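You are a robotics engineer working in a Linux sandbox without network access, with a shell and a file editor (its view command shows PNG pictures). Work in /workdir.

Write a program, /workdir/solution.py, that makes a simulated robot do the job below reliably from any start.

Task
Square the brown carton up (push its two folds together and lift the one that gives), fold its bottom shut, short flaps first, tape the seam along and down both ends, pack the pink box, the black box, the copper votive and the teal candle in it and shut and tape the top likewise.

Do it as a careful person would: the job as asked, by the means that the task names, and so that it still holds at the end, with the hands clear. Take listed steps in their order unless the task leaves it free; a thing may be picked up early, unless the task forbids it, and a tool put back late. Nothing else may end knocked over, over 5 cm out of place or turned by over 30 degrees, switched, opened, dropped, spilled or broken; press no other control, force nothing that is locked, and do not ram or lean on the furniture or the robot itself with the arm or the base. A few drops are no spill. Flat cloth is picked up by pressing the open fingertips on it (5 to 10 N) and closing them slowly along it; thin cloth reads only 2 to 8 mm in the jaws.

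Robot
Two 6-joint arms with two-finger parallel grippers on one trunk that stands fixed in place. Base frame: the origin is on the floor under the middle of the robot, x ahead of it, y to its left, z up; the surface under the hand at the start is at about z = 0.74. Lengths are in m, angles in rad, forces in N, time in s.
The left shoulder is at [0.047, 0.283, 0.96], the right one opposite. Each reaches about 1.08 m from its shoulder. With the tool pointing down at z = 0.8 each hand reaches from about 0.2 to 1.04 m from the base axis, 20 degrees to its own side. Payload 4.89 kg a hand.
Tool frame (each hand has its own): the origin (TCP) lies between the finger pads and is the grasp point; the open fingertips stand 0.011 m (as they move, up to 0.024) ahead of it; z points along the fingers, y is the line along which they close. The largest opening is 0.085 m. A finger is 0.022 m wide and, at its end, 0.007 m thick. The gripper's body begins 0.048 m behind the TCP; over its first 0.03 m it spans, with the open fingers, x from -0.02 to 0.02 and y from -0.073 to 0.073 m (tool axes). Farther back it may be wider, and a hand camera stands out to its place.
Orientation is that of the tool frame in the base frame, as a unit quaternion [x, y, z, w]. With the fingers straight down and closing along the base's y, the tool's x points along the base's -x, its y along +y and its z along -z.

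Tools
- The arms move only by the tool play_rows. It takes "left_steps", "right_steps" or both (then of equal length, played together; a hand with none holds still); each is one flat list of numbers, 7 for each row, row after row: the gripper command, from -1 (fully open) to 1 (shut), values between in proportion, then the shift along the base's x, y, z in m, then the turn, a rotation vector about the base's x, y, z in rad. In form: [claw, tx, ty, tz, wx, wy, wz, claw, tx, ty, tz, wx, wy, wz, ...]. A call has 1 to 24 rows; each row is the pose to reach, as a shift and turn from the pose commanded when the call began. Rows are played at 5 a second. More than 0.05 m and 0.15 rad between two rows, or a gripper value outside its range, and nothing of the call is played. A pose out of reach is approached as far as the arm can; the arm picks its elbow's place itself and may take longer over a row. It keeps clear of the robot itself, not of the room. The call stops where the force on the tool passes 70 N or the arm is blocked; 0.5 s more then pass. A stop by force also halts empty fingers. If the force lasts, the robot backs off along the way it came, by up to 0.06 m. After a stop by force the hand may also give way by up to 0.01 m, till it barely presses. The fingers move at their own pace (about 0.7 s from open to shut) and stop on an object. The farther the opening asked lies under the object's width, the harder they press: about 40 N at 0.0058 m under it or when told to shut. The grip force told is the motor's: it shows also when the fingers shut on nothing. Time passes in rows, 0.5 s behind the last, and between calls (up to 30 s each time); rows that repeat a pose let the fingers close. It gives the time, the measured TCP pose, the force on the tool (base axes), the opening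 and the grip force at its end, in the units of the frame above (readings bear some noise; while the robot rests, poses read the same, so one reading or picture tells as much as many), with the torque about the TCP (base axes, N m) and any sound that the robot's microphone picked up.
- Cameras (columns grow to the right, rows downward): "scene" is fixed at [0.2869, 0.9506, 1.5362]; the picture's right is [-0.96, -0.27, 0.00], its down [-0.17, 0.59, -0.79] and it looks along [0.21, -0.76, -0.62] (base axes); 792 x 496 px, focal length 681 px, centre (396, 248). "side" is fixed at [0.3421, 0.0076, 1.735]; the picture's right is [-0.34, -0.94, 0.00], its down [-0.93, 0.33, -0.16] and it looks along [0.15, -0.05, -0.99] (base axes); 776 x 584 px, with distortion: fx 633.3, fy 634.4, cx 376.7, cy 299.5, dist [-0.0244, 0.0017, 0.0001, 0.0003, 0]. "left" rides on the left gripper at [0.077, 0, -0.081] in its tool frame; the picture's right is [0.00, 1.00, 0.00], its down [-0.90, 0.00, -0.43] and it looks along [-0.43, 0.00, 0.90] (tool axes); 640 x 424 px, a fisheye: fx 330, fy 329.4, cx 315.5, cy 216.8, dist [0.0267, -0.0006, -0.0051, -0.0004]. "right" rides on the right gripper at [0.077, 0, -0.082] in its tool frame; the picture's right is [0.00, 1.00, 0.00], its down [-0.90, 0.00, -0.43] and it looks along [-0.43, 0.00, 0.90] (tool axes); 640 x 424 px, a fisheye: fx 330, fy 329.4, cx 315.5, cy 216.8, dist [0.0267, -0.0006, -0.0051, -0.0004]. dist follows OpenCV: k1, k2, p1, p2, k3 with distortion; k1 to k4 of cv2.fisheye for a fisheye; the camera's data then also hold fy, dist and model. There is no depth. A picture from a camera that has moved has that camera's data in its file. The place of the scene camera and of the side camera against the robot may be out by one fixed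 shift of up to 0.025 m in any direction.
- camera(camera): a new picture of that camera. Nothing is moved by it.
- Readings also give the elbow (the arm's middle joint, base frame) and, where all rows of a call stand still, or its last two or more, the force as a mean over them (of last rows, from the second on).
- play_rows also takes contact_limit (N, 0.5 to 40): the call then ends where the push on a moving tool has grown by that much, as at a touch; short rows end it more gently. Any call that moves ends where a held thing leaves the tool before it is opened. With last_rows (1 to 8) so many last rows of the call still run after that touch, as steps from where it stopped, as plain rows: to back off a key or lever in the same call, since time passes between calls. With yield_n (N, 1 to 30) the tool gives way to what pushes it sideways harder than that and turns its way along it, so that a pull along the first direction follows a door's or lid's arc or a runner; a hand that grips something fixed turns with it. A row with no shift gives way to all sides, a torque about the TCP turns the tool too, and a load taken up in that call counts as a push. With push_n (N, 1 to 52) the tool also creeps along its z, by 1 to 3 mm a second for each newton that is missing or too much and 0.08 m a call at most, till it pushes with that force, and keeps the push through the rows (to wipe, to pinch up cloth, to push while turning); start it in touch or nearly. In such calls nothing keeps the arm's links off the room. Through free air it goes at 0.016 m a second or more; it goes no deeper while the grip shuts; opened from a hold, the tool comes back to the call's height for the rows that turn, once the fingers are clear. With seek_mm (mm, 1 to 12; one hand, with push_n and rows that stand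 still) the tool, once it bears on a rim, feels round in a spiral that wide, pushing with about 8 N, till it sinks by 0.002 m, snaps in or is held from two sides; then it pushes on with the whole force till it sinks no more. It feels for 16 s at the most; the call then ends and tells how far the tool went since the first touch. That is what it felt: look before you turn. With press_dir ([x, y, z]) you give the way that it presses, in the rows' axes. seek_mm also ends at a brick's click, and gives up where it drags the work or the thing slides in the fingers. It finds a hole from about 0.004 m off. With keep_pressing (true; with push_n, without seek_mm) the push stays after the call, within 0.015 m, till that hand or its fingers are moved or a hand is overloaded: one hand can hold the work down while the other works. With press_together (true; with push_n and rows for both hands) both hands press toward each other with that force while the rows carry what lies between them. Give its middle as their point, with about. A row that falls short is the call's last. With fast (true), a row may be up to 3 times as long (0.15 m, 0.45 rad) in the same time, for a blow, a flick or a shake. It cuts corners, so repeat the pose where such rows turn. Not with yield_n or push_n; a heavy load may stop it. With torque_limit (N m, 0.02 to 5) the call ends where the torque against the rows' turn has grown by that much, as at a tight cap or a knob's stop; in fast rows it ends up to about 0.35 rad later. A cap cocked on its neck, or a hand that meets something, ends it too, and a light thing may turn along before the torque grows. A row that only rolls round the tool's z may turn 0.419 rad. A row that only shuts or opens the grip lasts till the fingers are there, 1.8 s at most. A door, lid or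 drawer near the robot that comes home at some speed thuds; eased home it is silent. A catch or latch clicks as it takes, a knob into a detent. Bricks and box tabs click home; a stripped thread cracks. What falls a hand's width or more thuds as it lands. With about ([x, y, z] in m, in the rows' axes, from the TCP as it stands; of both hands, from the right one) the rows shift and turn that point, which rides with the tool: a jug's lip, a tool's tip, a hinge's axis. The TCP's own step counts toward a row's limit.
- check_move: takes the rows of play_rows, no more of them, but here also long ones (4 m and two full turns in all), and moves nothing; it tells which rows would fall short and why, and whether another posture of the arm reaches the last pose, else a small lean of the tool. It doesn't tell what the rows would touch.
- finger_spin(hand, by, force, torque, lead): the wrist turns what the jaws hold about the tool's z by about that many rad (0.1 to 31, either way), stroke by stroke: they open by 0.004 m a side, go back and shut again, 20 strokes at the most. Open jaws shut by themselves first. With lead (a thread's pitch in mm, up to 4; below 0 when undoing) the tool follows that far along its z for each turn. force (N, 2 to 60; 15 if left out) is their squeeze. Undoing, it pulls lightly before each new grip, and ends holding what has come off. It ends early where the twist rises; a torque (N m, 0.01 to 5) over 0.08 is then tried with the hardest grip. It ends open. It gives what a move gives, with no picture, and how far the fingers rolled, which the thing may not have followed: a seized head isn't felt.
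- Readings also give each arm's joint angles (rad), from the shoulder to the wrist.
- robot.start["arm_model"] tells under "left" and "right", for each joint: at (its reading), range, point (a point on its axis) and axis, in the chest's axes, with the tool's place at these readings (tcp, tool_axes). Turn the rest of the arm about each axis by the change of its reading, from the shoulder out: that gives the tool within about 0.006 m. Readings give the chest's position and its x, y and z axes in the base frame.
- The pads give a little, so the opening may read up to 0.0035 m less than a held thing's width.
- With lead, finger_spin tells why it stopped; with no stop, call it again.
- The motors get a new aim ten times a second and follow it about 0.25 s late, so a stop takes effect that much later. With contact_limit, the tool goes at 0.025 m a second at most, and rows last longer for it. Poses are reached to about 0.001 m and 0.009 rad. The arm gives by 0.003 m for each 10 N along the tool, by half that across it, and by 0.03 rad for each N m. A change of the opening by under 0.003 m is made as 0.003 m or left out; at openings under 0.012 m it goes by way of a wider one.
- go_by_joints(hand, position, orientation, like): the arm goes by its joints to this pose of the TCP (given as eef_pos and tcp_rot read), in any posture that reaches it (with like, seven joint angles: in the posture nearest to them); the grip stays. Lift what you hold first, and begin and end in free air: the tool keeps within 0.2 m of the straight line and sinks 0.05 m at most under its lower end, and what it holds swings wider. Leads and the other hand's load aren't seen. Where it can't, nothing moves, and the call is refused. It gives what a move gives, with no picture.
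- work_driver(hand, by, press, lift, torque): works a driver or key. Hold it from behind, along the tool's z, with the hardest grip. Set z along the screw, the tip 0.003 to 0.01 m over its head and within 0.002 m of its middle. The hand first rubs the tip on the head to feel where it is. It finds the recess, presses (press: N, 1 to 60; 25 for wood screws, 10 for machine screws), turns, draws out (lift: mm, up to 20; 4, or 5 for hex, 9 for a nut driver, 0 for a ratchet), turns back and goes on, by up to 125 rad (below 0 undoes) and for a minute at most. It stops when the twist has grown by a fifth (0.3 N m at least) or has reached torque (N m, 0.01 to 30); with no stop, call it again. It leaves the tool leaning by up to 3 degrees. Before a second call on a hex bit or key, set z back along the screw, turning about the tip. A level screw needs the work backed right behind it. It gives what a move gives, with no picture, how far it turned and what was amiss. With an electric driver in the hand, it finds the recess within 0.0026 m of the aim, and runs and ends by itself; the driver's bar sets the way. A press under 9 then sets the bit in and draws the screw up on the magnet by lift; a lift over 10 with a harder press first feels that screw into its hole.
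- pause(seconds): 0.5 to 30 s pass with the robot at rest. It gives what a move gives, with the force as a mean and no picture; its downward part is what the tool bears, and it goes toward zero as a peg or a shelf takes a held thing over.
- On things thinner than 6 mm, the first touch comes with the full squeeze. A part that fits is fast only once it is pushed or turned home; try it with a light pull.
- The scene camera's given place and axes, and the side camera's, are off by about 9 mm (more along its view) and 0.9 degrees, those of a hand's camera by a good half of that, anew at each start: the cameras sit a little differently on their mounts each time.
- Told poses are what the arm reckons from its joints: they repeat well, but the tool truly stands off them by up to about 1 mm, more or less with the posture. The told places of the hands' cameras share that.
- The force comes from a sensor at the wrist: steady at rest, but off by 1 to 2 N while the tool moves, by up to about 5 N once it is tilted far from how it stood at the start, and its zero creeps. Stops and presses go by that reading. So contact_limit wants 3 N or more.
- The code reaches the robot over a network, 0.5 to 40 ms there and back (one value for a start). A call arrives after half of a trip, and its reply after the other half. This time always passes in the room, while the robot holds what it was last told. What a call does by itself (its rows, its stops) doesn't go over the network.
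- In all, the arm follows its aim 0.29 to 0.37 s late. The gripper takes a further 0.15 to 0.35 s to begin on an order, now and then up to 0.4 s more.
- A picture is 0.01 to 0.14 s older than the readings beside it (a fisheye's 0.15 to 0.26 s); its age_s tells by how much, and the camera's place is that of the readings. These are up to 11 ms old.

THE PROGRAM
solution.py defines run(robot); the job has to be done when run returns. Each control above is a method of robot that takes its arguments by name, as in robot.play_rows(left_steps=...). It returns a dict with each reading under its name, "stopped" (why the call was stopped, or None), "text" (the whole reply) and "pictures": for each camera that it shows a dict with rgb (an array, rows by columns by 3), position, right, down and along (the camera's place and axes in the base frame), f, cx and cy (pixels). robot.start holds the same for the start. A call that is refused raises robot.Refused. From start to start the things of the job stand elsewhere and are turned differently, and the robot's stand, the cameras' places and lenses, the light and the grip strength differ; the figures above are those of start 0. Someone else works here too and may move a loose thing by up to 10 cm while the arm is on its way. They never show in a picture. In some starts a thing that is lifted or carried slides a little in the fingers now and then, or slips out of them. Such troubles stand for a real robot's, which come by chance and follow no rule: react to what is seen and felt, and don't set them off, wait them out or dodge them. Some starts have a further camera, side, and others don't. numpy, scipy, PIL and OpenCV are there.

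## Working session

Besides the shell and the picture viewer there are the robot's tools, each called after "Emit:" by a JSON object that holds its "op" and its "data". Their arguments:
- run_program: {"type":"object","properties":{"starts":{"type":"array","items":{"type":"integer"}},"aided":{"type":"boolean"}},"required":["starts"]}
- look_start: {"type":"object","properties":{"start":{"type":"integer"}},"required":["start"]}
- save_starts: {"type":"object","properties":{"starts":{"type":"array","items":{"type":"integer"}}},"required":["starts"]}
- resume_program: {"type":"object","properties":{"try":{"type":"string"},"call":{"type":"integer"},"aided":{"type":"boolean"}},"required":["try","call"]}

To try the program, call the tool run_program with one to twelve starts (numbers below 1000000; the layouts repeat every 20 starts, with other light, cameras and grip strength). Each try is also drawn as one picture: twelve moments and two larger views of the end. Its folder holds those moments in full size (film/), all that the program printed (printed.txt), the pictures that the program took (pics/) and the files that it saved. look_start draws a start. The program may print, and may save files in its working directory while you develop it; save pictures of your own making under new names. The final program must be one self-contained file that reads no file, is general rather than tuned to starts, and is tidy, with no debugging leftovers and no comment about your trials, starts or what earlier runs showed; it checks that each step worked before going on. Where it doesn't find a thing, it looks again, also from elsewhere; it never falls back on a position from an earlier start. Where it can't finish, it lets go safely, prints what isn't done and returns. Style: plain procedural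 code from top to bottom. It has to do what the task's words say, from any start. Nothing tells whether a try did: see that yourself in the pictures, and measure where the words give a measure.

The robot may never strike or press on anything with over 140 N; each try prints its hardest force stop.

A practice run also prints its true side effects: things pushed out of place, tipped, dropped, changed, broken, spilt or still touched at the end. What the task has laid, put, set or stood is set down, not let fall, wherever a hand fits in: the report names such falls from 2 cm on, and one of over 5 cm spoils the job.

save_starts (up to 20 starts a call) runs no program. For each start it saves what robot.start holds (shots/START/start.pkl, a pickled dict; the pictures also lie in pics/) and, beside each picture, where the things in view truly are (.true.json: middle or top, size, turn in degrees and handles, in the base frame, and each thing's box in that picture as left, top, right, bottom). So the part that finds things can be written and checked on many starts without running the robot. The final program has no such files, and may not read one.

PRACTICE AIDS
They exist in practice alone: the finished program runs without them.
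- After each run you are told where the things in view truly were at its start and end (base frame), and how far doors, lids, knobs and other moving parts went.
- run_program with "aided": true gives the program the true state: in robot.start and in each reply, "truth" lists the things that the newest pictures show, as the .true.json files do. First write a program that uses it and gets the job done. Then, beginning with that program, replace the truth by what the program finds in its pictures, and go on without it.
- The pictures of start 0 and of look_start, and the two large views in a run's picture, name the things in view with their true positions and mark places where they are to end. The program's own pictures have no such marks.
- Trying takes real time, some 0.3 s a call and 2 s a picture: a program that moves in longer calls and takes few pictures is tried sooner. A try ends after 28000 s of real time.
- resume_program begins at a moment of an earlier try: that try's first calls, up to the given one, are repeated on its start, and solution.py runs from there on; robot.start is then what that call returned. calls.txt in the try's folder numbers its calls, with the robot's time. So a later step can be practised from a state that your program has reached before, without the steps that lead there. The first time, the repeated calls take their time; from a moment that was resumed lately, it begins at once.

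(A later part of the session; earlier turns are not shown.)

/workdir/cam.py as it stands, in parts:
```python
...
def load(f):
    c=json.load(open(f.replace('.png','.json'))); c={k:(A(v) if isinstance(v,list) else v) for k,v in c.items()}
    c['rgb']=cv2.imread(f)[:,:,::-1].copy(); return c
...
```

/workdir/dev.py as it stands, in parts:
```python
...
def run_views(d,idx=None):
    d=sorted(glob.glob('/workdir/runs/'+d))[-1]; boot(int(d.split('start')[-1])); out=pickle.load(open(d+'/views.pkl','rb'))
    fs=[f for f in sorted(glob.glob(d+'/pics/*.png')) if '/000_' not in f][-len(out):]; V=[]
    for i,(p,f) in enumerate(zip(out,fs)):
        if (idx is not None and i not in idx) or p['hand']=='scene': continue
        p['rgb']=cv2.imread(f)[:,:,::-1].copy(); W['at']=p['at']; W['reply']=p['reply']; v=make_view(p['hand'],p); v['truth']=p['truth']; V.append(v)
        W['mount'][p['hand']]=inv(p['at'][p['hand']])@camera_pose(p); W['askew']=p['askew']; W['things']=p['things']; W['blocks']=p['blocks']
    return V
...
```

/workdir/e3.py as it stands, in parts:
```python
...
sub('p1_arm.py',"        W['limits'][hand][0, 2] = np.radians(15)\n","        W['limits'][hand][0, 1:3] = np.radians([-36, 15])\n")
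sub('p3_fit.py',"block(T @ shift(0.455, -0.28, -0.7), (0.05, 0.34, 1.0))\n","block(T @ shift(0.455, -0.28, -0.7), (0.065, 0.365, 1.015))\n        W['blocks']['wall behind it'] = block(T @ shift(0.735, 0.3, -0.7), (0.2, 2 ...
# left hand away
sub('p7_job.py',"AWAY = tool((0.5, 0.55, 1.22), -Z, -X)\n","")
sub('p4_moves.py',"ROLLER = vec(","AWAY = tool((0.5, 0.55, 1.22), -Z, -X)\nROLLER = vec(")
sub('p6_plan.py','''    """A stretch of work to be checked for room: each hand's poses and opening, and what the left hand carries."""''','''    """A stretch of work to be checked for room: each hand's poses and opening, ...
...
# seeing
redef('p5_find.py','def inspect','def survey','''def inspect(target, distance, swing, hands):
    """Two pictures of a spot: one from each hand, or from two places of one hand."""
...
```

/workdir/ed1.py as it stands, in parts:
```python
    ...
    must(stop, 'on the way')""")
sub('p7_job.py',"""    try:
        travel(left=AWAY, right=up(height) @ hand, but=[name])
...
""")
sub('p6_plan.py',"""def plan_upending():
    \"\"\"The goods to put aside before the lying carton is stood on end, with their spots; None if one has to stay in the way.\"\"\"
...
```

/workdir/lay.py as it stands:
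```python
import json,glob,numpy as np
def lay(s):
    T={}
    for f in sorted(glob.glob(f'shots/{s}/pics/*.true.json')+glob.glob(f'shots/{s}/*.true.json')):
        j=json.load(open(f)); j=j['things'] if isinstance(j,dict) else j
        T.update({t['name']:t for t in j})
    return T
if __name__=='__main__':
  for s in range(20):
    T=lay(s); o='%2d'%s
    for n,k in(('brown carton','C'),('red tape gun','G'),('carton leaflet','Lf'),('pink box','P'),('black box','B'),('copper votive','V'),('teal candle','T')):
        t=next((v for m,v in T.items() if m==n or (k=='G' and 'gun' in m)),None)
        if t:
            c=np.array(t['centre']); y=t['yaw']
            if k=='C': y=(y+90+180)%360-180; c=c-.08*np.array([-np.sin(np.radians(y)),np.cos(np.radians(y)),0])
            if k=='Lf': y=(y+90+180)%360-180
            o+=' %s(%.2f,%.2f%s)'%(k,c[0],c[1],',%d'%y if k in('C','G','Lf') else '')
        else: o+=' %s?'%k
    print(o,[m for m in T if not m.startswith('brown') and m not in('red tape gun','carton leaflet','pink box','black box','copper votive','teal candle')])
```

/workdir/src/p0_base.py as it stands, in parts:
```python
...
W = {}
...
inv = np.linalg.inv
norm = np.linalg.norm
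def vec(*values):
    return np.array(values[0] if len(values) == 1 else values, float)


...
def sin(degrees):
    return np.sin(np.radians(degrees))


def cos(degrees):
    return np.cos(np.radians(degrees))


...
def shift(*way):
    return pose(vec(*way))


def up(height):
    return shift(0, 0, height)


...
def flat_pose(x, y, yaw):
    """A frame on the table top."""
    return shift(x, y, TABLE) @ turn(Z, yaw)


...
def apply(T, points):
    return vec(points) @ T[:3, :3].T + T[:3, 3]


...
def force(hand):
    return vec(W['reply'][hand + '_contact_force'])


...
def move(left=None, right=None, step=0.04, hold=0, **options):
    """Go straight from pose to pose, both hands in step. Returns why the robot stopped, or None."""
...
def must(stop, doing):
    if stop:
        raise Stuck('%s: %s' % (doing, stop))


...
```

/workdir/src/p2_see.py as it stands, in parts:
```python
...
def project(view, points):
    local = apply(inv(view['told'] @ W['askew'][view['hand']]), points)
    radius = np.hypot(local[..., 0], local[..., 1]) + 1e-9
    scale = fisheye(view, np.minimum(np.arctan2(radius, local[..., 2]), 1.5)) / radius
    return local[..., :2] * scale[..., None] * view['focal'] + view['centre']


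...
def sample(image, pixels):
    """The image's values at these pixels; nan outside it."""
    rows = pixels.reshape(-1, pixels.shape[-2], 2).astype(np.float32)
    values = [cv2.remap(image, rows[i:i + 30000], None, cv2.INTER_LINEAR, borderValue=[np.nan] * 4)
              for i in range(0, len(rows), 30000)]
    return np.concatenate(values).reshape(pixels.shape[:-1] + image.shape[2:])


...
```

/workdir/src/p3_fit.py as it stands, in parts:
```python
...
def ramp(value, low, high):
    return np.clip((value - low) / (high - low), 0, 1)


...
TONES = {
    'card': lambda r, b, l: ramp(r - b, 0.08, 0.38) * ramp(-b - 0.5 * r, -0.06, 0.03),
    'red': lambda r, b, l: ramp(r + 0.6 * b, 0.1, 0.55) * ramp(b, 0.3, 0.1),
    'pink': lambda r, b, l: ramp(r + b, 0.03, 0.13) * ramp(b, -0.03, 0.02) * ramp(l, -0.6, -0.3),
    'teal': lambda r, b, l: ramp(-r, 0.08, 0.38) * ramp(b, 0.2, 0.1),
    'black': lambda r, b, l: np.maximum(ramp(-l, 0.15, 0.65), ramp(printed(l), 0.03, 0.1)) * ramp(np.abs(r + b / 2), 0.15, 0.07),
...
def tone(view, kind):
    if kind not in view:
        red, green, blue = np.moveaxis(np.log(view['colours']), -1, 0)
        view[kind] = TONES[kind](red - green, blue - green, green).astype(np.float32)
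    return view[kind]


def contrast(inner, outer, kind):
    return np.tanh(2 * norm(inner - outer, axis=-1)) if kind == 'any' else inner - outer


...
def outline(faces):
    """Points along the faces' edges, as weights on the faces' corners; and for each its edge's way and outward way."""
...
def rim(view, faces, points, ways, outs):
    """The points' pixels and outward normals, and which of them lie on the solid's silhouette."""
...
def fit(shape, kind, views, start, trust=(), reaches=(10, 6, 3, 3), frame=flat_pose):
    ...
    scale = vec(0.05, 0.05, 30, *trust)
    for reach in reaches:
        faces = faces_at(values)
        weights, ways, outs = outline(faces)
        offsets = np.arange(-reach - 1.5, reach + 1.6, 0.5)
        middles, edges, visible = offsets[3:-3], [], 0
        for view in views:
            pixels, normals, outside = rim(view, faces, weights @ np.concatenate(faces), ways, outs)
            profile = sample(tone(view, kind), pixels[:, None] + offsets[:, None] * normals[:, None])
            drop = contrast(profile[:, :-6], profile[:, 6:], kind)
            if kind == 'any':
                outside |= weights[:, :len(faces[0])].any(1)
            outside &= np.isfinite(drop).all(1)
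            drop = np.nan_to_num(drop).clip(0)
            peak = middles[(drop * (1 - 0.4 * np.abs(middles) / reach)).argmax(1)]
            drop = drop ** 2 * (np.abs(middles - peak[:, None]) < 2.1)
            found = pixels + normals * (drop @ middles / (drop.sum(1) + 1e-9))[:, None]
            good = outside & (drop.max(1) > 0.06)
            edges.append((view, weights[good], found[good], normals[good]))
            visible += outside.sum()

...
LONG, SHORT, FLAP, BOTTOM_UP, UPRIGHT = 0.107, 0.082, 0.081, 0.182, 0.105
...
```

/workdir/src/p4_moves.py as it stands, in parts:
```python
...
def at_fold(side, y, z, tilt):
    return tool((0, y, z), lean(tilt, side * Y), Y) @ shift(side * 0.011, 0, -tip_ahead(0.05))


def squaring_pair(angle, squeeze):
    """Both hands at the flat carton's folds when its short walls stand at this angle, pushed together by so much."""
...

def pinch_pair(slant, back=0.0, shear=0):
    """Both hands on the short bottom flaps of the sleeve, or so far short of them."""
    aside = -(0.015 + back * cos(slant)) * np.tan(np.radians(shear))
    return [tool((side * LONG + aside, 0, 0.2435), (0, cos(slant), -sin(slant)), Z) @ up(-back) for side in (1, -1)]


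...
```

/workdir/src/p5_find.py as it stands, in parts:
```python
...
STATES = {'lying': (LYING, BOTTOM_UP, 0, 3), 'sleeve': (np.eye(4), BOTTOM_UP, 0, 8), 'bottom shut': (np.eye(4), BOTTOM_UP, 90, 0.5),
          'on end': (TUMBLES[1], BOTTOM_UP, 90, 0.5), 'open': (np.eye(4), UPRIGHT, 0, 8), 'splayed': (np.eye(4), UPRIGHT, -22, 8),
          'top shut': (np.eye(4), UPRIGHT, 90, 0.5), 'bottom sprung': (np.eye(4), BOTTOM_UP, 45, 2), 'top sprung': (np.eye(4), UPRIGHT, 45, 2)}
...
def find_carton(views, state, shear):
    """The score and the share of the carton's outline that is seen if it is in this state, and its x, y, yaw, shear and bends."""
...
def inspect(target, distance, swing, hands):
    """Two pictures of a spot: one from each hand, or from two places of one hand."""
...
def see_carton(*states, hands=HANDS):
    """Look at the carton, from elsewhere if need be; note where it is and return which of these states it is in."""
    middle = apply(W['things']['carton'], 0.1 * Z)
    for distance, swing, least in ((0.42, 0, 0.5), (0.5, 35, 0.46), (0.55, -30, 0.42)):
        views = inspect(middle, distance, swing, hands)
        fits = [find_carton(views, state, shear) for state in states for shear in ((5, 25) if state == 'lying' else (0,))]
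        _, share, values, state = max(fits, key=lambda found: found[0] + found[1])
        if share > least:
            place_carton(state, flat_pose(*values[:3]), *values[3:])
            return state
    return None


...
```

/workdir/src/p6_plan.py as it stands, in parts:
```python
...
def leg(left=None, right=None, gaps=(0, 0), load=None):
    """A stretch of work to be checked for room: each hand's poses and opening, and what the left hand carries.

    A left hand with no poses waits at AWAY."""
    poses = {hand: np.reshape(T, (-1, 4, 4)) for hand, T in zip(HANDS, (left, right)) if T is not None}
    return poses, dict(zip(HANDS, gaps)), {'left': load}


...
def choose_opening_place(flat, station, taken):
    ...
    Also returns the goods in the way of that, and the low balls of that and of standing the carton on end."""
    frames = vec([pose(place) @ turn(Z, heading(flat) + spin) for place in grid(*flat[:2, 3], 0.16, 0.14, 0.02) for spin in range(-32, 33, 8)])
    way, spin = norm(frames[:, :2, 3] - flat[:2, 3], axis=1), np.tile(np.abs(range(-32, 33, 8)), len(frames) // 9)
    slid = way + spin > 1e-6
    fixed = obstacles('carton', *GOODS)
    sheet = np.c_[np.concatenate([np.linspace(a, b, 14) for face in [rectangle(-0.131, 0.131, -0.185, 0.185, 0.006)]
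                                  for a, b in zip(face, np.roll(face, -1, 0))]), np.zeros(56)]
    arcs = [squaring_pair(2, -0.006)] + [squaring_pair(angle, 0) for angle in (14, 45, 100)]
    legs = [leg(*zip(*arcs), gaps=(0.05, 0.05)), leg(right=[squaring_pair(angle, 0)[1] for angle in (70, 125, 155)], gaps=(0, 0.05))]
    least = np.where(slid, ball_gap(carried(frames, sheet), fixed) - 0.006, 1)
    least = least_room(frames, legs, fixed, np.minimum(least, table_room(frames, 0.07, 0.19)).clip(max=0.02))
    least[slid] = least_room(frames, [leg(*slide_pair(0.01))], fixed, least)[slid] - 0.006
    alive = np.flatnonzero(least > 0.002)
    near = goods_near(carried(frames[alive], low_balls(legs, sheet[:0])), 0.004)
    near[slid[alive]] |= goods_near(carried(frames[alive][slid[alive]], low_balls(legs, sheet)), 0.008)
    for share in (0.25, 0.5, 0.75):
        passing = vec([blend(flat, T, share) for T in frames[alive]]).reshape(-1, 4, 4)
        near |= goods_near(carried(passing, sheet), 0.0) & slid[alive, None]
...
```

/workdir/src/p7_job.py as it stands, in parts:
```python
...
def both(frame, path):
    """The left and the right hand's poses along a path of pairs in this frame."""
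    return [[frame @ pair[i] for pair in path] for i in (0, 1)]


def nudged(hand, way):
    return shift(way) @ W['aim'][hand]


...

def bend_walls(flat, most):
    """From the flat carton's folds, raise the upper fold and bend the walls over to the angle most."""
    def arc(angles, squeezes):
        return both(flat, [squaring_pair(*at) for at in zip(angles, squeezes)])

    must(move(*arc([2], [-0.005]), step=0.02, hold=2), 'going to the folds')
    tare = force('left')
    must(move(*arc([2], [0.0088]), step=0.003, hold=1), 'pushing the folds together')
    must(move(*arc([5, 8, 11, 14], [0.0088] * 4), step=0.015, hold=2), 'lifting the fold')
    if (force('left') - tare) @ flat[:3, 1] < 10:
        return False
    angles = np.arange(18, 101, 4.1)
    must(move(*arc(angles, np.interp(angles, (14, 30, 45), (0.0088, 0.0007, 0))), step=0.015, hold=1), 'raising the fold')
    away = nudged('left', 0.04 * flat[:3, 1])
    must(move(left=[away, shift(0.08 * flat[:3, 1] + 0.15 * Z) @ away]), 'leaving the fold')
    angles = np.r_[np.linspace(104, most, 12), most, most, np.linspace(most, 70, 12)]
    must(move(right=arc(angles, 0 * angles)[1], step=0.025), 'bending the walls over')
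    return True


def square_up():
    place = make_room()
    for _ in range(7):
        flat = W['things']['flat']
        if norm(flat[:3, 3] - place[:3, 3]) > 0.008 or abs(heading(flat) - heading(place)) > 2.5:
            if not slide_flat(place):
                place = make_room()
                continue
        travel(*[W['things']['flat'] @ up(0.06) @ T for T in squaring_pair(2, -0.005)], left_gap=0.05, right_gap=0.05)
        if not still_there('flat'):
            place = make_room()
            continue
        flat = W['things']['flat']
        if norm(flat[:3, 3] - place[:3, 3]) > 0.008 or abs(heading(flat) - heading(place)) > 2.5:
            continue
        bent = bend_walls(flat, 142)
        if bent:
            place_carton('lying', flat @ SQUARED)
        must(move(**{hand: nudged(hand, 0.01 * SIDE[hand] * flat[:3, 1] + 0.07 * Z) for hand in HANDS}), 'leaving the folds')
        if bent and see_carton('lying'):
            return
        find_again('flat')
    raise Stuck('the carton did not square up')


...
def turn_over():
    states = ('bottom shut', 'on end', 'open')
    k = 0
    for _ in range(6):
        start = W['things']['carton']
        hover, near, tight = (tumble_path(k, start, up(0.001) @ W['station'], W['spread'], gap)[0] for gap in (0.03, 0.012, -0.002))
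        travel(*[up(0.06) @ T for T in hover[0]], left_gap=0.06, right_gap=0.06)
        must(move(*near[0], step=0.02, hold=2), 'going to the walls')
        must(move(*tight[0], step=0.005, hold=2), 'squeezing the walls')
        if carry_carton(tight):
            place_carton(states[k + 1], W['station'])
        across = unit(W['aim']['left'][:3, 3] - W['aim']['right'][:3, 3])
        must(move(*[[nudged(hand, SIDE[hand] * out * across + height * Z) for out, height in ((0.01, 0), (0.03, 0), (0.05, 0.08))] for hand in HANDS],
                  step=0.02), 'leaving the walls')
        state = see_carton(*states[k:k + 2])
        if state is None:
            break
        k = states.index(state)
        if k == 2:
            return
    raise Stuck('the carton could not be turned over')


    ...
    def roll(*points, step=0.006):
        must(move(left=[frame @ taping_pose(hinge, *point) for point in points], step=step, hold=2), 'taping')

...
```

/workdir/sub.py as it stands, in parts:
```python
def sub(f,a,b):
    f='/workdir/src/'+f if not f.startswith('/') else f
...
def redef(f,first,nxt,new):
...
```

```bash
cd /workdir && cat > b_f.py <<'E'
exec(open('dev.py').read())
import multiprocessing as mp
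cv2.setNumThreads(1)
trace=lambda *a:None
name=sys.argv[1]
for f in sys.argv[2:]: exec(open(f).read())
RIV={'lying':'sleeve','sleeve':'lying','bottom shut':'bottom sprung','on end':'bottom shut','open':'on end','splayed':None,'top shut':'top sprung'}
C=pickle.load(open('v/cases.pkl','rb'))
C=[c for i,c in enumerate(C) if c[3] in('lying','sleeve','on end','open') or i%2]
def one(c):
    d,idx,k,s=c; V=run_views(d,idx); t=[v['truth'] for v in V if 'brown carton' in v['truth']]
    a=max([find_carton(V,s,sh) for sh in ((5,25) if s=='lying' else (0,))],key=lambda f:f[0]+f[1]); b=find_carton(V,RIV[s],0) if RIV[s] else (0,0)
    e=np.zeros(3)
    if t:
        T=flat_pose(*a[2][:3])@STATES[s][0]; h=0.1315 if STATES[s][1]==BOTTOM_UP else 0.052
        p=apply(inv(T),t[0]['brown carton']['centre']); e=vec(p[0],abs(p[1])-SHORT,p[2]-h)*1000
    return (*c,a[0],a[1],b[0],b[1],e)
with mp.Pool(2) as p: Rs=p.map(one,C,4)
pickle.dump(Rs,open('v/bench_%s.pkl'%name,'wb'))
for s in RIV:
    r=[x for x in Rs if x[3]==s]; sh=vec([x[5] for x in r]); dm=vec([x[5]-x[7] for x in r]); ds=vec([x[4]+x[5]-x[6]-x[7] for x in r]); e=vec([x[8] for x in r]); e=norm(e-np.median(e,0),axis=1)
    print('%-12s n%d share min %.2f p10 %.2f med %.2f | rival share max %.2f | margin share min %.2f p10 %.2f, sum min %.2f p10 %.2f | err med %.1f p90 %.1f max %.1f'%(s,len(r),sh.min(),*np.percentile(sh,[10,50]),max(x[7] for x in r),dm.min(),np.percentile(dm,10),ds.min(),np.percentile(ds,10),*np.percentile(e,[50,90,100])))
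E
cat > w1.py <<'E'
TONES['card']=lambda r, b, l: ramp((r - b) * (1 + 2 * ramp(l, 0.3, 0.6)), 0.08, 0.38) * ramp(-b - 0.5 * r, -0.06, 0.03)
E
export OMP_NUM_THREADS=1 OPENBLAS_NUM_THREADS=1; time python3 b_f.py base; python3 b_f.py w1 w1.py
```

```text
lying        n32 share min 0.55 p10 0.63 med 0.73 | rival share max 0.41 | margin share min 0.21 p10 0.36, sum min 0.28 p10 0.54 | err med 3.5 p90 13.1 max 49.3
sleeve       n27 share min 0.54 p10 0.59 med 0.72 | rival share max 0.40 | margin share min 0.22 p10 0.26, sum min 0.29 p10 0.47 | err med 1.2 p90 3.6 max 8.9
bottom shut  n31 share min 0.55 p10 0.61 med 0.73 | rival share max 0.90 | margin share min -0.05 p10 -0.02, sum min -0.06 p10 -0.01 | err med 1.9 p90 3.3 max 8.0
on end       n26 share min 0.47 p10 0.49 med 0.64 | rival share max 0.50 | margin share min 0.05 p10 0.08, sum min 0.23 p10 0.27 | err med 1.3 p90 3.0 max 78.7
open         n26 share min 0.47 p10 0.50 med 0.60 | rival share max 0.53 | margin share min 0.01 p10 0.03, sum min -0.18 p10 0.00 | err med 1.1 p90 2.6 max 3.4
splayed      n29 share min 0.43 p10 0.48 med 0.51 | rival share max 0.00 | margin share min 0.43 p10 0.48, sum min 0.65 p10 0.73 | err med 0.9 p90 1.5 max 1.7
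top shut     n25 share min 0.60 p10 0.69 med 0.84 | rival share max 0.85 | margin share min -0.04 p10 -0.00, sum min 0.18 p10 0.21 | err med 1.0 p90 2.8 max 4.3
lying        n32 share min 0.56 p10 0.65 med 0.75 | rival share max 0.42 | margin share min 0.23 p10 0.39, sum min 0.31 p10 0.62 | err med 4.0 p90 16.9 max 48.2
sleeve       n27 share min 0.58 p10 0.67 med 0.72 | rival share max 0.39 | margin share min 0.27 p10 0.35, sum min 0.36 p10 0.60 | err med 1.2 p90 2.1 max 8.4
bottom shut  n31 share min 0.61 p10 0.63 med 0.72 | rival share max 0.90 | margin share min -0.03 p10 -0.02, sum min -0.04 p10 -0.01 | err med 2.1 p90 3.2 max 8.2
on end       n26 share min 0.55 p10 0.57 med 0.64 | rival share max 0.52 | margin share min 0.09 p10 0.13, sum min 0.33 p10 0.43 | err med 1.2 p90 2.5 max 77.1
open         n26 share min 0.54 p10 0.57 med 0.63 | rival share max 0.59 | margin share min -0.01 p10 0.08, sum min -0.11 p10 -0.00 | err med 1.1 p90 2.6 max 3.4
splayed      n29 share min 0.45 p10 0.48 med 0.51 | rival share max 0.00 | margin share min 0.45 p10 0.48, sum min 0.69 p10 0.73 | err med 0.8 p90 1.5 max 1.6
top shut     n25 share min 0.68 p10 0.75 med 0.85 | rival share max 0.87 | margin share min -0.00 p10 0.00, sum min 0.21 p10 0.22 | err med 1.0 p90 2.8 max 4.1
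real	1m24.066s
user	2m36.182s
sys	0m1.749s
```

```bash
cd /workdir && cat > w2.py <<'E'
def in_sight(view, faces, points):
    eye = view['told'][:3, 3]
    free = np.ones(len(points), bool)
    for face in faces:
        normal = np.cross(face[1] - face[0], face[2] - face[1])
        share = (face[0] - eye) @ normal / ((points - eye) @ normal)
        hits = eye + share[:, None] * (points - eye)
        inward = np.cross(normal, np.roll(face, -1, 0) - face)
        free &= (share > 0.985) | (hits @ inward.T < np.sum(face * inward, 1)).any(1)
    return free
INNER=float(os.environ.get('INNER',1)); GAIN=float(os.environ.get('GAIN',1))
def fit(shape, kind, views, start, trust=(), reaches=(10, 6, 3, 3), frame=flat_pose):
    def faces_at(values):
        return [apply(frame(*values[:3]), face) for face in shape(*values[3:])]

    values = vec(start)
    scale = vec(0.05, 0.05, 30, *trust)
    for reach in reaches:
        faces = faces_at(values)
        weights, ways, outs = outline(faces)
        offsets = np.arange(-reach - 1.5, reach + 1.6, 0.5)
        middles, edges, visible = offsets[3:-3], [], 0
        for view in views:
            points = weights @ np.concatenate(faces)
            pixels, normals, outside = rim(view, faces, points, ways, outs)
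            across = pixels[:, None] + offsets[:, None] * normals[:, None]
            profile = sample(tone(view, kind), across)
            drop = contrast(profile[:, :-6], profile[:, 6:], kind)
            if reach < 7:
                colours = sample(tone(view, 'any'), across)
                drop = np.maximum(drop, GAIN * profile[:, :-6] * contrast(colours[:, :-6], colours[:, 6:], 'any'))
                if INNER: outside |= in_sight(view, faces, points)
            outside &= np.isfinite(drop).all(1)
            drop = np.nan_to_num(drop).clip(0)
            peak = middles[(drop * (1 - 0.4 * np.abs(middles) / reach)).argmax(1)]
            drop = drop ** 2 * (np.abs(middles - peak[:, None]) < 2.1)
            found = pixels + normals * (drop @ middles / (drop.sum(1) + 1e-9))[:, None]
            good = outside & (drop.max(1) > 0.06)
            edges.append((view, weights[good], found[good], normals[good]))
            visible += outside.sum()

        def misses(trial):
            corners = np.concatenate(faces_at(trial))
            return np.concatenate([np.sum((project(view, w @ corners) - found) * normals, 1) for view, w, found, normals in edges]
                                  + [(trial - start) / scale])

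        values = least_squares(misses, values, x_scale=scale, loss='cauchy', f_scale=reach / 4, max_nfev=12).x
    return values, (np.abs(misses(values)[:-len(values)]) < 1.8).sum() / (visible + 5)
E
export OMP_NUM_THREADS=1 OPENBLAS_NUM_THREADS=1; INNER=0 python3 b_f.py w2a w1.py w2.py; INNER=1 python3 b_f.py w2b w1.py w2.py
python3 - <<'E'
import pickle
for n in ('w1','w2a','w2b'):
  print(n,[(x[2],round(x[4]+x[5]-x[6]-x[7],2)) for x in pickle.load(open('/workdir/v/bench_%s.pkl'%n,'rb')) if x[3]=='bottom shut' and x[2]==4])
E
```

```text
lying        n32 share min 0.55 p10 0.71 med 0.78 | rival share max 0.44 | margin share min 0.19 p10 0.36, sum min 0.27 p10 0.58 | err med 3.9 p90 17.2 max 49.8
sleeve       n27 share min 0.72 p10 0.74 med 0.80 | rival share max 0.47 | margin share min 0.31 p10 0.34, sum min 0.41 p10 0.59 | err med 1.2 p90 2.2 max 8.2
bottom shut  n31 share min 0.65 p10 0.69 med 0.80 | rival share max 0.91 | margin share min -0.03 p10 -0.01, sum min -0.01 p10 -0.00 | err med 2.1 p90 3.5 max 8.9
on end       n26 share min 0.60 p10 0.63 med 0.71 | rival share max 0.56 | margin share min 0.11 p10 0.18, sum min 0.40 p10 0.48 | err med 1.2 p90 3.2 max 77.8
open         n26 share min 0.83 p10 0.84 med 0.87 | rival share max 0.64 | margin share min 0.23 p10 0.29, sum min 0.10 p10 0.19 | err med 1.0 p90 2.3 max 2.6
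splayed      n29 share min 0.72 p10 0.79 med 0.84 | rival share max 0.00 | margin share min 0.72 p10 0.79, sum min 1.00 p10 1.09 | err med 0.9 p90 1.6 max 2.3
top shut     n25 share min 0.68 p10 0.76 med 0.86 | rival share max 0.88 | margin share min -0.01 p10 0.01, sum min 0.15 p10 0.18 | err med 1.3 p90 3.2 max 4.4
lying        n32 share min 0.39 p10 0.54 med 0.61 | rival share max 0.34 | margin share min 0.18 p10 0.31, sum min 0.26 p10 0.52 | err med 2.7 p90 17.2 max 49.0
sleeve       n27 share min 0.57 p10 0.61 med 0.63 | rival share max 0.32 | margin share min 0.33 p10 0.36, sum min 0.47 p10 0.59 | err med 1.1 p90 2.1 max 8.2
bottom shut  n31 share min 0.54 p10 0.56 med 0.64 | rival share max 0.81 | margin share min -0.08 p10 -0.04, sum min -0.03 p10 0.01 | err med 1.0 p90 1.9 max 9.1
on end       n26 share min 0.55 p10 0.58 med 0.64 | rival share max 0.43 | margin share min 0.18 p10 0.23, sum min 0.44 p10 0.53 | err med 1.1 p90 3.0 max 79.5
open         n26 share min 0.61 p10 0.63 med 0.67 | rival share max 0.55 | margin share min 0.11 p10 0.17, sum min 0.01 p10 0.09 | err med 1.1 p90 1.8 max 2.5
splayed      n29 share min 0.70 p10 0.74 med 0.79 | rival share max 0.00 | margin share min 0.70 p10 0.74, sum min 0.98 p10 1.05 | err med 1.0 p90 1.7 max 2.1
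top shut     n25 share min 0.56 p10 0.61 med 0.70 | rival share max 0.83 | margin share min -0.07 p10 -0.06, sum min 0.04 p10 0.10 | err med 0.8 p90 2.0 max 3.7
w1 [(4, np.float64(0.07)), (4, np.float64(0.17)), (4, np.float64(0.0)), (4, np.float64(0.19)), (4, np.float64(0.13)), (4, np.float64(0.13)), (4, np.float64(0.16)), (4, np.float64(0.1)), (4, np.float64(0.13)), (4, np.float64(0.17)), (4, np.float64(0.12)), (4, np.float64(0.19)), (4, np.float64(0.16)), (4, np.float64(0.12))]
w2a [(4, np.float64(0.07)), (4, np.float64(0.17)), (4, np.float64(-0.01)), (4, np.float64(0.23)), (4, np.float64(0.18)), (4, np.float64(0.13)), (4, np.float64(0.12)), (4, np.float64(0.07)), (4, np.float64(0.19)), (4, np.float64(0.18)), (4, np.float64(0.14)), (4, np.float64(0.19)), (4, np.float64(0.15)), (4, np.float64(0.14))]
w2b [(4, np.float64(0.17)), (4, np.float64(0.09)), (4, np.float64(0.06)), (4, np.float64(0.19)), (4, np.float64(0.03)), (4, np.float64(0.04)), (4, np.float64(0.08)), (4, np.float64(0.1)), (4, np.float64(0.08)), (4, np.float64(0.15)), (4, np.float64(0.03)), (4, np.float64(0.16)), (4, np.float64(0.13)), (4, np.float64(0.1))]
```

```bash
cd /workdir && cat sub.py && cat > ed.py <<'E'
from sub import *
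sub('p3_fit.py',"""'card': lambda r, b, l: ramp(r - b, 0.08, 0.38) * ramp""","""'card': lambda r, b, l: ramp((r - b) * (1 + 2 * ramp(l, 0.3, 0.6)), 0.08, 0.38) * ramp""")
sub('p3_fit.py',"""            profile = sample(tone(view, kind), pixels[:, None] + offsets[:, None] * normals[:, None])
            drop = contrast(profile[:, :-6], profile[:, 6:], kind)
            if kind == 'any':
                outside |= weights[:, :len(faces[0])].any(1)
""","""            across = pixels[:, None] + offsets[:, None] * normals[:, None]
            profile = sample(tone(view, kind), across)
            drop = contrast(profile[:, :-6], profile[:, 6:], kind)
            if kind == 'any':
                outside |= weights[:, :len(faces[0])].any(1)
            elif kind == 'card' and reach < 7:
                colours = sample(tone(view, 'any'), across)
                drop = np.maximum(drop, profile[:, :-6] * contrast(colours[:, :-6], colours[:, 6:], 'any'))
""")
sub('p5_find.py','''    """Look at the carton, from elsewhere if need be; note where it is and return which of these states it is in."""
    middle = apply(W['things']['carton'], 0.1 * Z)
    for distance, swing, least in ((0.42, 0, 0.5), (0.5, 35, 0.46), (0.55, -30, 0.42)):
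        views = inspect(middle, distance, swing, hands)
        fits = [find_carton(views, state, shear) for state in states for shear in ((5, 25) if state == 'lying' else (0,))]
        _, share, values, state = max(fits, key=lambda found: found[0] + found[1])
''','''    """Look at the carton, from elsewhere if need be; note where it is and return which of these states it is in.

    The first state is the one expected, which wins a near tie."""
    middle = apply(W['things']['carton'], 0.1 * Z)
    for distance, swing, least in ((0.42, 0, 0.6), (0.5, 35, 0.55), (0.55, -30, 0.48)):
        views = inspect(middle, distance, swing, hands)
        fits = [find_carton(views, state, shear) for state in states for shear in ((5, 22, 40) if state == 'lying' else (0,))]
        _, share, values, state = max(fits, key=lambda found: found[0] + found[1] + 0.08 * (found[3] == states[0]))
''')
sub('p7_job.py',"state = see_carton(*states[k:k + 2])","state = see_carton(states[k + 1], states[k])")
sub('p4_moves.py','''def pinch_pair(''','''def pressing_pose(angle):
    """The left hand on the top wall of the carton, whose short walls lean over at this angle."""
    return at_fold(1, -0.012 - 0.16 * cos(angle), 0.164 * sin(angle), np.interp(angle, (105, 135), (20, 8)))


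def pinch_pair(''')
redef('p7_job.py','def bend_walls','def square_up','''def bend_walls(flat):
    """Raise the flat carton's upper fold, and press its walls over as far as they go, so that they spring back to square.

    Returns False if the folds were missed."""
    def arc(angles, squeezes):
        return both(flat, [squaring_pair(*at) for at in zip(angles, squeezes)])

    def pressing(*angles):
        return [flat @ pressing_pose(angle) for angle in angles]

    across = flat[:3, 1]
    must(move(*arc([2], [-0.005]), step=0.02, hold=2), 'going to the folds')
    tare = force('left')
    must(move(*arc([2], [0.0088]), step=0.003, hold=1), 'pushing the folds together')
    must(move(*arc([5, 8, 11, 14], [0.0088] * 4), step=0.015, hold=2), 'lifting the fold')
    if (force('left') - tare) @ across < 10:
        return False
    angles = np.arange(18, 101, 4.1)
    must(move(*arc(angles, np.interp(angles, (14, 30, 45), (0.0088, 0.0007, 0))), step=0.015, hold=1), 'raising the fold')
    over = up(0.025) @ pressing(100)[0]
    must(move(left=[nudged('left', 0.05 * across), shift(0.07 * across) @ over, over]), 'leaving the fold')
    must(move(left=pressing(100), step=0.012, hold=1), 'going to the top wall')
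    angles = vec(104, 108, 112)
    must(move(pressing(*angles), arc(angles, 0 * angles)[1], step=0.015), 'bending the walls over')
    must(move(pressing(116, 120, 124), nudged('right', 0.04 * (Z - across)), step=0.025), 'bending the walls over')
    move(left=pressing(128, 132, 136, 140), contact_limit=15)
    must(move(left=pressing(128, 120, 112, 104) + [over], step=0.025), 'letting the walls spring back')
    return True


''')
sub('p7_job.py','bend_walls(flat, 142)','bend_walls(flat)')
sub('p6_plan.py',"""    legs = [leg(*zip(*arcs), gaps=(0.05, 0.05)), leg(right=[squaring_pair(angle, 0)[1] for angle in (70, 125, 155)], gaps=(0, 0.05))]
""","""    pressing = [shift(0, 0.07, 0.025) @ pressing_pose(100), pressing_pose(100), pressing_pose(140)]
    legs = [leg(*zip(*arcs), gaps=(0.05, 0.05)), leg(pressing, arcs[-1][1], (0.05, 0.05))]
""")
E
python3 ed.py && ./mk 1 && cat t2.py | head -30
```

```text
def sub(f,a,b):
    f='/workdir/src/'+f if not f.startswith('/') else f
    s=open(f).read(); assert s.count(a)==1,(f,a,s.count(a)); open(f,'w').write(s.replace(a,b))
def redef(f,first,nxt,new):
    f='/workdir/src/'+f; s=open(f).read(); a=s.index(first); b=s.index(nxt,a+1) if nxt else len(s); open(f,'w').write(s[:a]+new+s[b:])
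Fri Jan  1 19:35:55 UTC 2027
exec(open('dev.py').read())
for s in map(int,sys.argv[1:]):
    truth_world(s); t=time.time(); o=str(s)
    try:
        P,moves=plan_work(); S=W['station']; k=[np.allclose(x[0],S) and x[1]==W['spread'] for x in stations()].index(True)
        fixed=obstacles('carton',*GOODS)
        r=min(least_room(S[None],l,b)[0] for l,b in((taping_legs(UPRIGHT)+taping_legs(BOTTOM_UP),obstacles('carton','gun',*GOODS)),(closing_legs(UPRIGHT,25)+closing_legs(BOTTOM_UP,0)+packing_legs()+tumble_legs(W['spread']),fixed)))
        o+=' st#%d %s %.0f | slide %s'%(k,xy(S),r*1000,xy(inv(W['things']['flat'])@P))
        for n,F in moves: o+=' %s[%.0f]%s'%(n[:4],choose_grasp(n,True)[2]*1000,xy(F)); place_thing(n,F)
        place_carton('lying',P@SQUARED); o+=' |2'
        for n,F in plan_clearing(True)[0]: o+=' %s[%.0f]%s'%(n[:4],choose_grasp(n,True)[2]*1000,xy(F)); place_thing(n,F)
        place_carton('splayed',S); o+=' then'
        for n in GOODS:
            o+=' %.0f'%(choose_grasp(n)[2]*1000)
            if choose_grasp(n)[2]<.002: o+='/%.0f'%(choose_grasp(n,True)[2]*1000)
            del W['blocks'][n]
    except Stuck as e: o+=' '+str(e)
    print(o,'%.1fs'%(time.time()-t))
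```

```bash
cd /workdir && ./par t2.py | cut -c1-200 && ./mk 2
```

```text
0 st#0 (0.520 0.000 8) 23 | slide (0.000 0.000 0) copp[24](0.705 -0.170 0) |2 then 22 25 28 40 8.8s
1 st#0 (0.520 0.040 8) 23 | slide (0.000 0.000 0) teal[47](0.435 -0.155 -150) pink[42](0.540 -0.155 -60) |2 then 26 34 12 17 13.0s
2 st#0 (0.500 0.060 16) 23 | slide (0.000 0.000 -0) pink[15](0.390 -0.140 -150) blac[8](0.615 -0.110 -120) |2 then 16 29 40 19 15.7s
3 st#0 (0.540 -0.020 16) 12 | slide (-0.000 0.000 -0) blac[35](0.570 -0.200 -120) teal[34](0.720 -0.185 30) |2 copp[15](0.630 0.205 120) then -19/5 11 20 12 32.9s
4 st#0 (0.440 0.000 16) 11 | slide (0.000 0.000 -32) |2 then 17 33 32 16 6.5s
5 st#0 (0.500 0.020 8) 21 | slide (-0.000 -0.020 8) pink[31](0.660 -0.140 -90) copp[27](0.495 -0.170 -120) blac[7](0.765 -0.110 90) |2 then 26 15 22 33 15.8s
6 st#0 (0.420 -0.020 8) 11 | slide (-0.014 0.042 -0) pink[40](0.300 0.295 0) teal[30](0.600 -0.170 0) copp[24](0.705 -0.050 0) blac[20](0.780 -0.110 90) |2 then 26 16 20 12 18.2s
7 st#0 (0.500 0.060 16) 23 | slide (0.000 0.000 0) teal[23](0.615 -0.230 30) copp[26](0.360 -0.125 180) |2 then 30 35 40 40 12.6s
8 st#0 (0.460 0.040 16) 14 | slide (0.020 -0.020 0) pink[17](0.435 -0.185 -90) |2 then 13 35 13 40 8.0s
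9 st#0 (0.460 -0.040 16) 14 | slide (-0.030 -0.026 -0) pink[35](0.450 -0.245 -120) blac[35](0.525 0.175 30) copp[34](0.615 0.220 120) teal[28](0.255 -0.095 150) |2 then 26 16 29 29 19.4s
10 st#0 (0.440 -0.020 0) 9 | slide (0.001 -0.020 24) teal[30](0.675 -0.125 -150) pink[14](0.765 -0.035 120) copp[38](0.630 0.085 0) |2 then 18 14 19 14 15.6s
11 st#0 (0.440 -0.020 0) 11 | slide (0.072 -0.053 8) pink[35](0.615 0.130 0) teal[47](0.645 -0.005 -30) blac[35](0.570 0.235 90) |2 then 14 32 15 15 19.4s
12 st#0 (0.500 0.020 8) 23 | slide (0.000 0.000 0) pink[21](0.720 -0.095 -30) teal[43](0.840 -0.080 120) copp[25](0.735 0.115 120) |2 then 18 18 20 15 18.8s
13 st#0 (0.500 0.060 16) 23 | slide (0.042 -0.014 8) teal[37](0.645 -0.125 0) |2 then 11 29 40 32 10.6s
14 st#0 (0.540 0.040 8) 15 | slide (0.000 -0.000 -0) blac[15](0.435 -0.170 -150) teal[28](0.450 -0.275 60) |2 then 31 17 40 40 12.4s
15 st#0 (0.480 0.040 16) 17 | slide (0.060 -0.019 8) pink[43](0.585 -0.155 -30) |2 then 39 5 15 36 9.3s
16 st#0 (0.420 -0.020 16) 10 | slide (0.060 -0.002 -8) pink[21](0.315 -0.275 -30) |2 then 24 14 13 31 7.2s
17 st#0 (0.480 0.020 16) 23 | slide (0.000 0.000 -0) copp[37](0.375 -0.170 -150) pink[17](0.615 -0.170 0) |2 then 31 35 16 27 12.6s
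18 st#0 (0.480 0.000 8) 23 | slide (0.026 0.011 -0) pink[32](0.480 -0.200 -90) |2 then 15 35 30 39 7.4s
19 st#0 (0.440 0.040 16) 8 | slide (0.024 -0.014 16) copp[24](0.465 -0.185 0) blac[13](0.255 -0.110 -120) teal[30](0.540 -0.155 0) |2 then 35 20 31 29 16.7s
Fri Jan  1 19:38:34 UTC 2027
```

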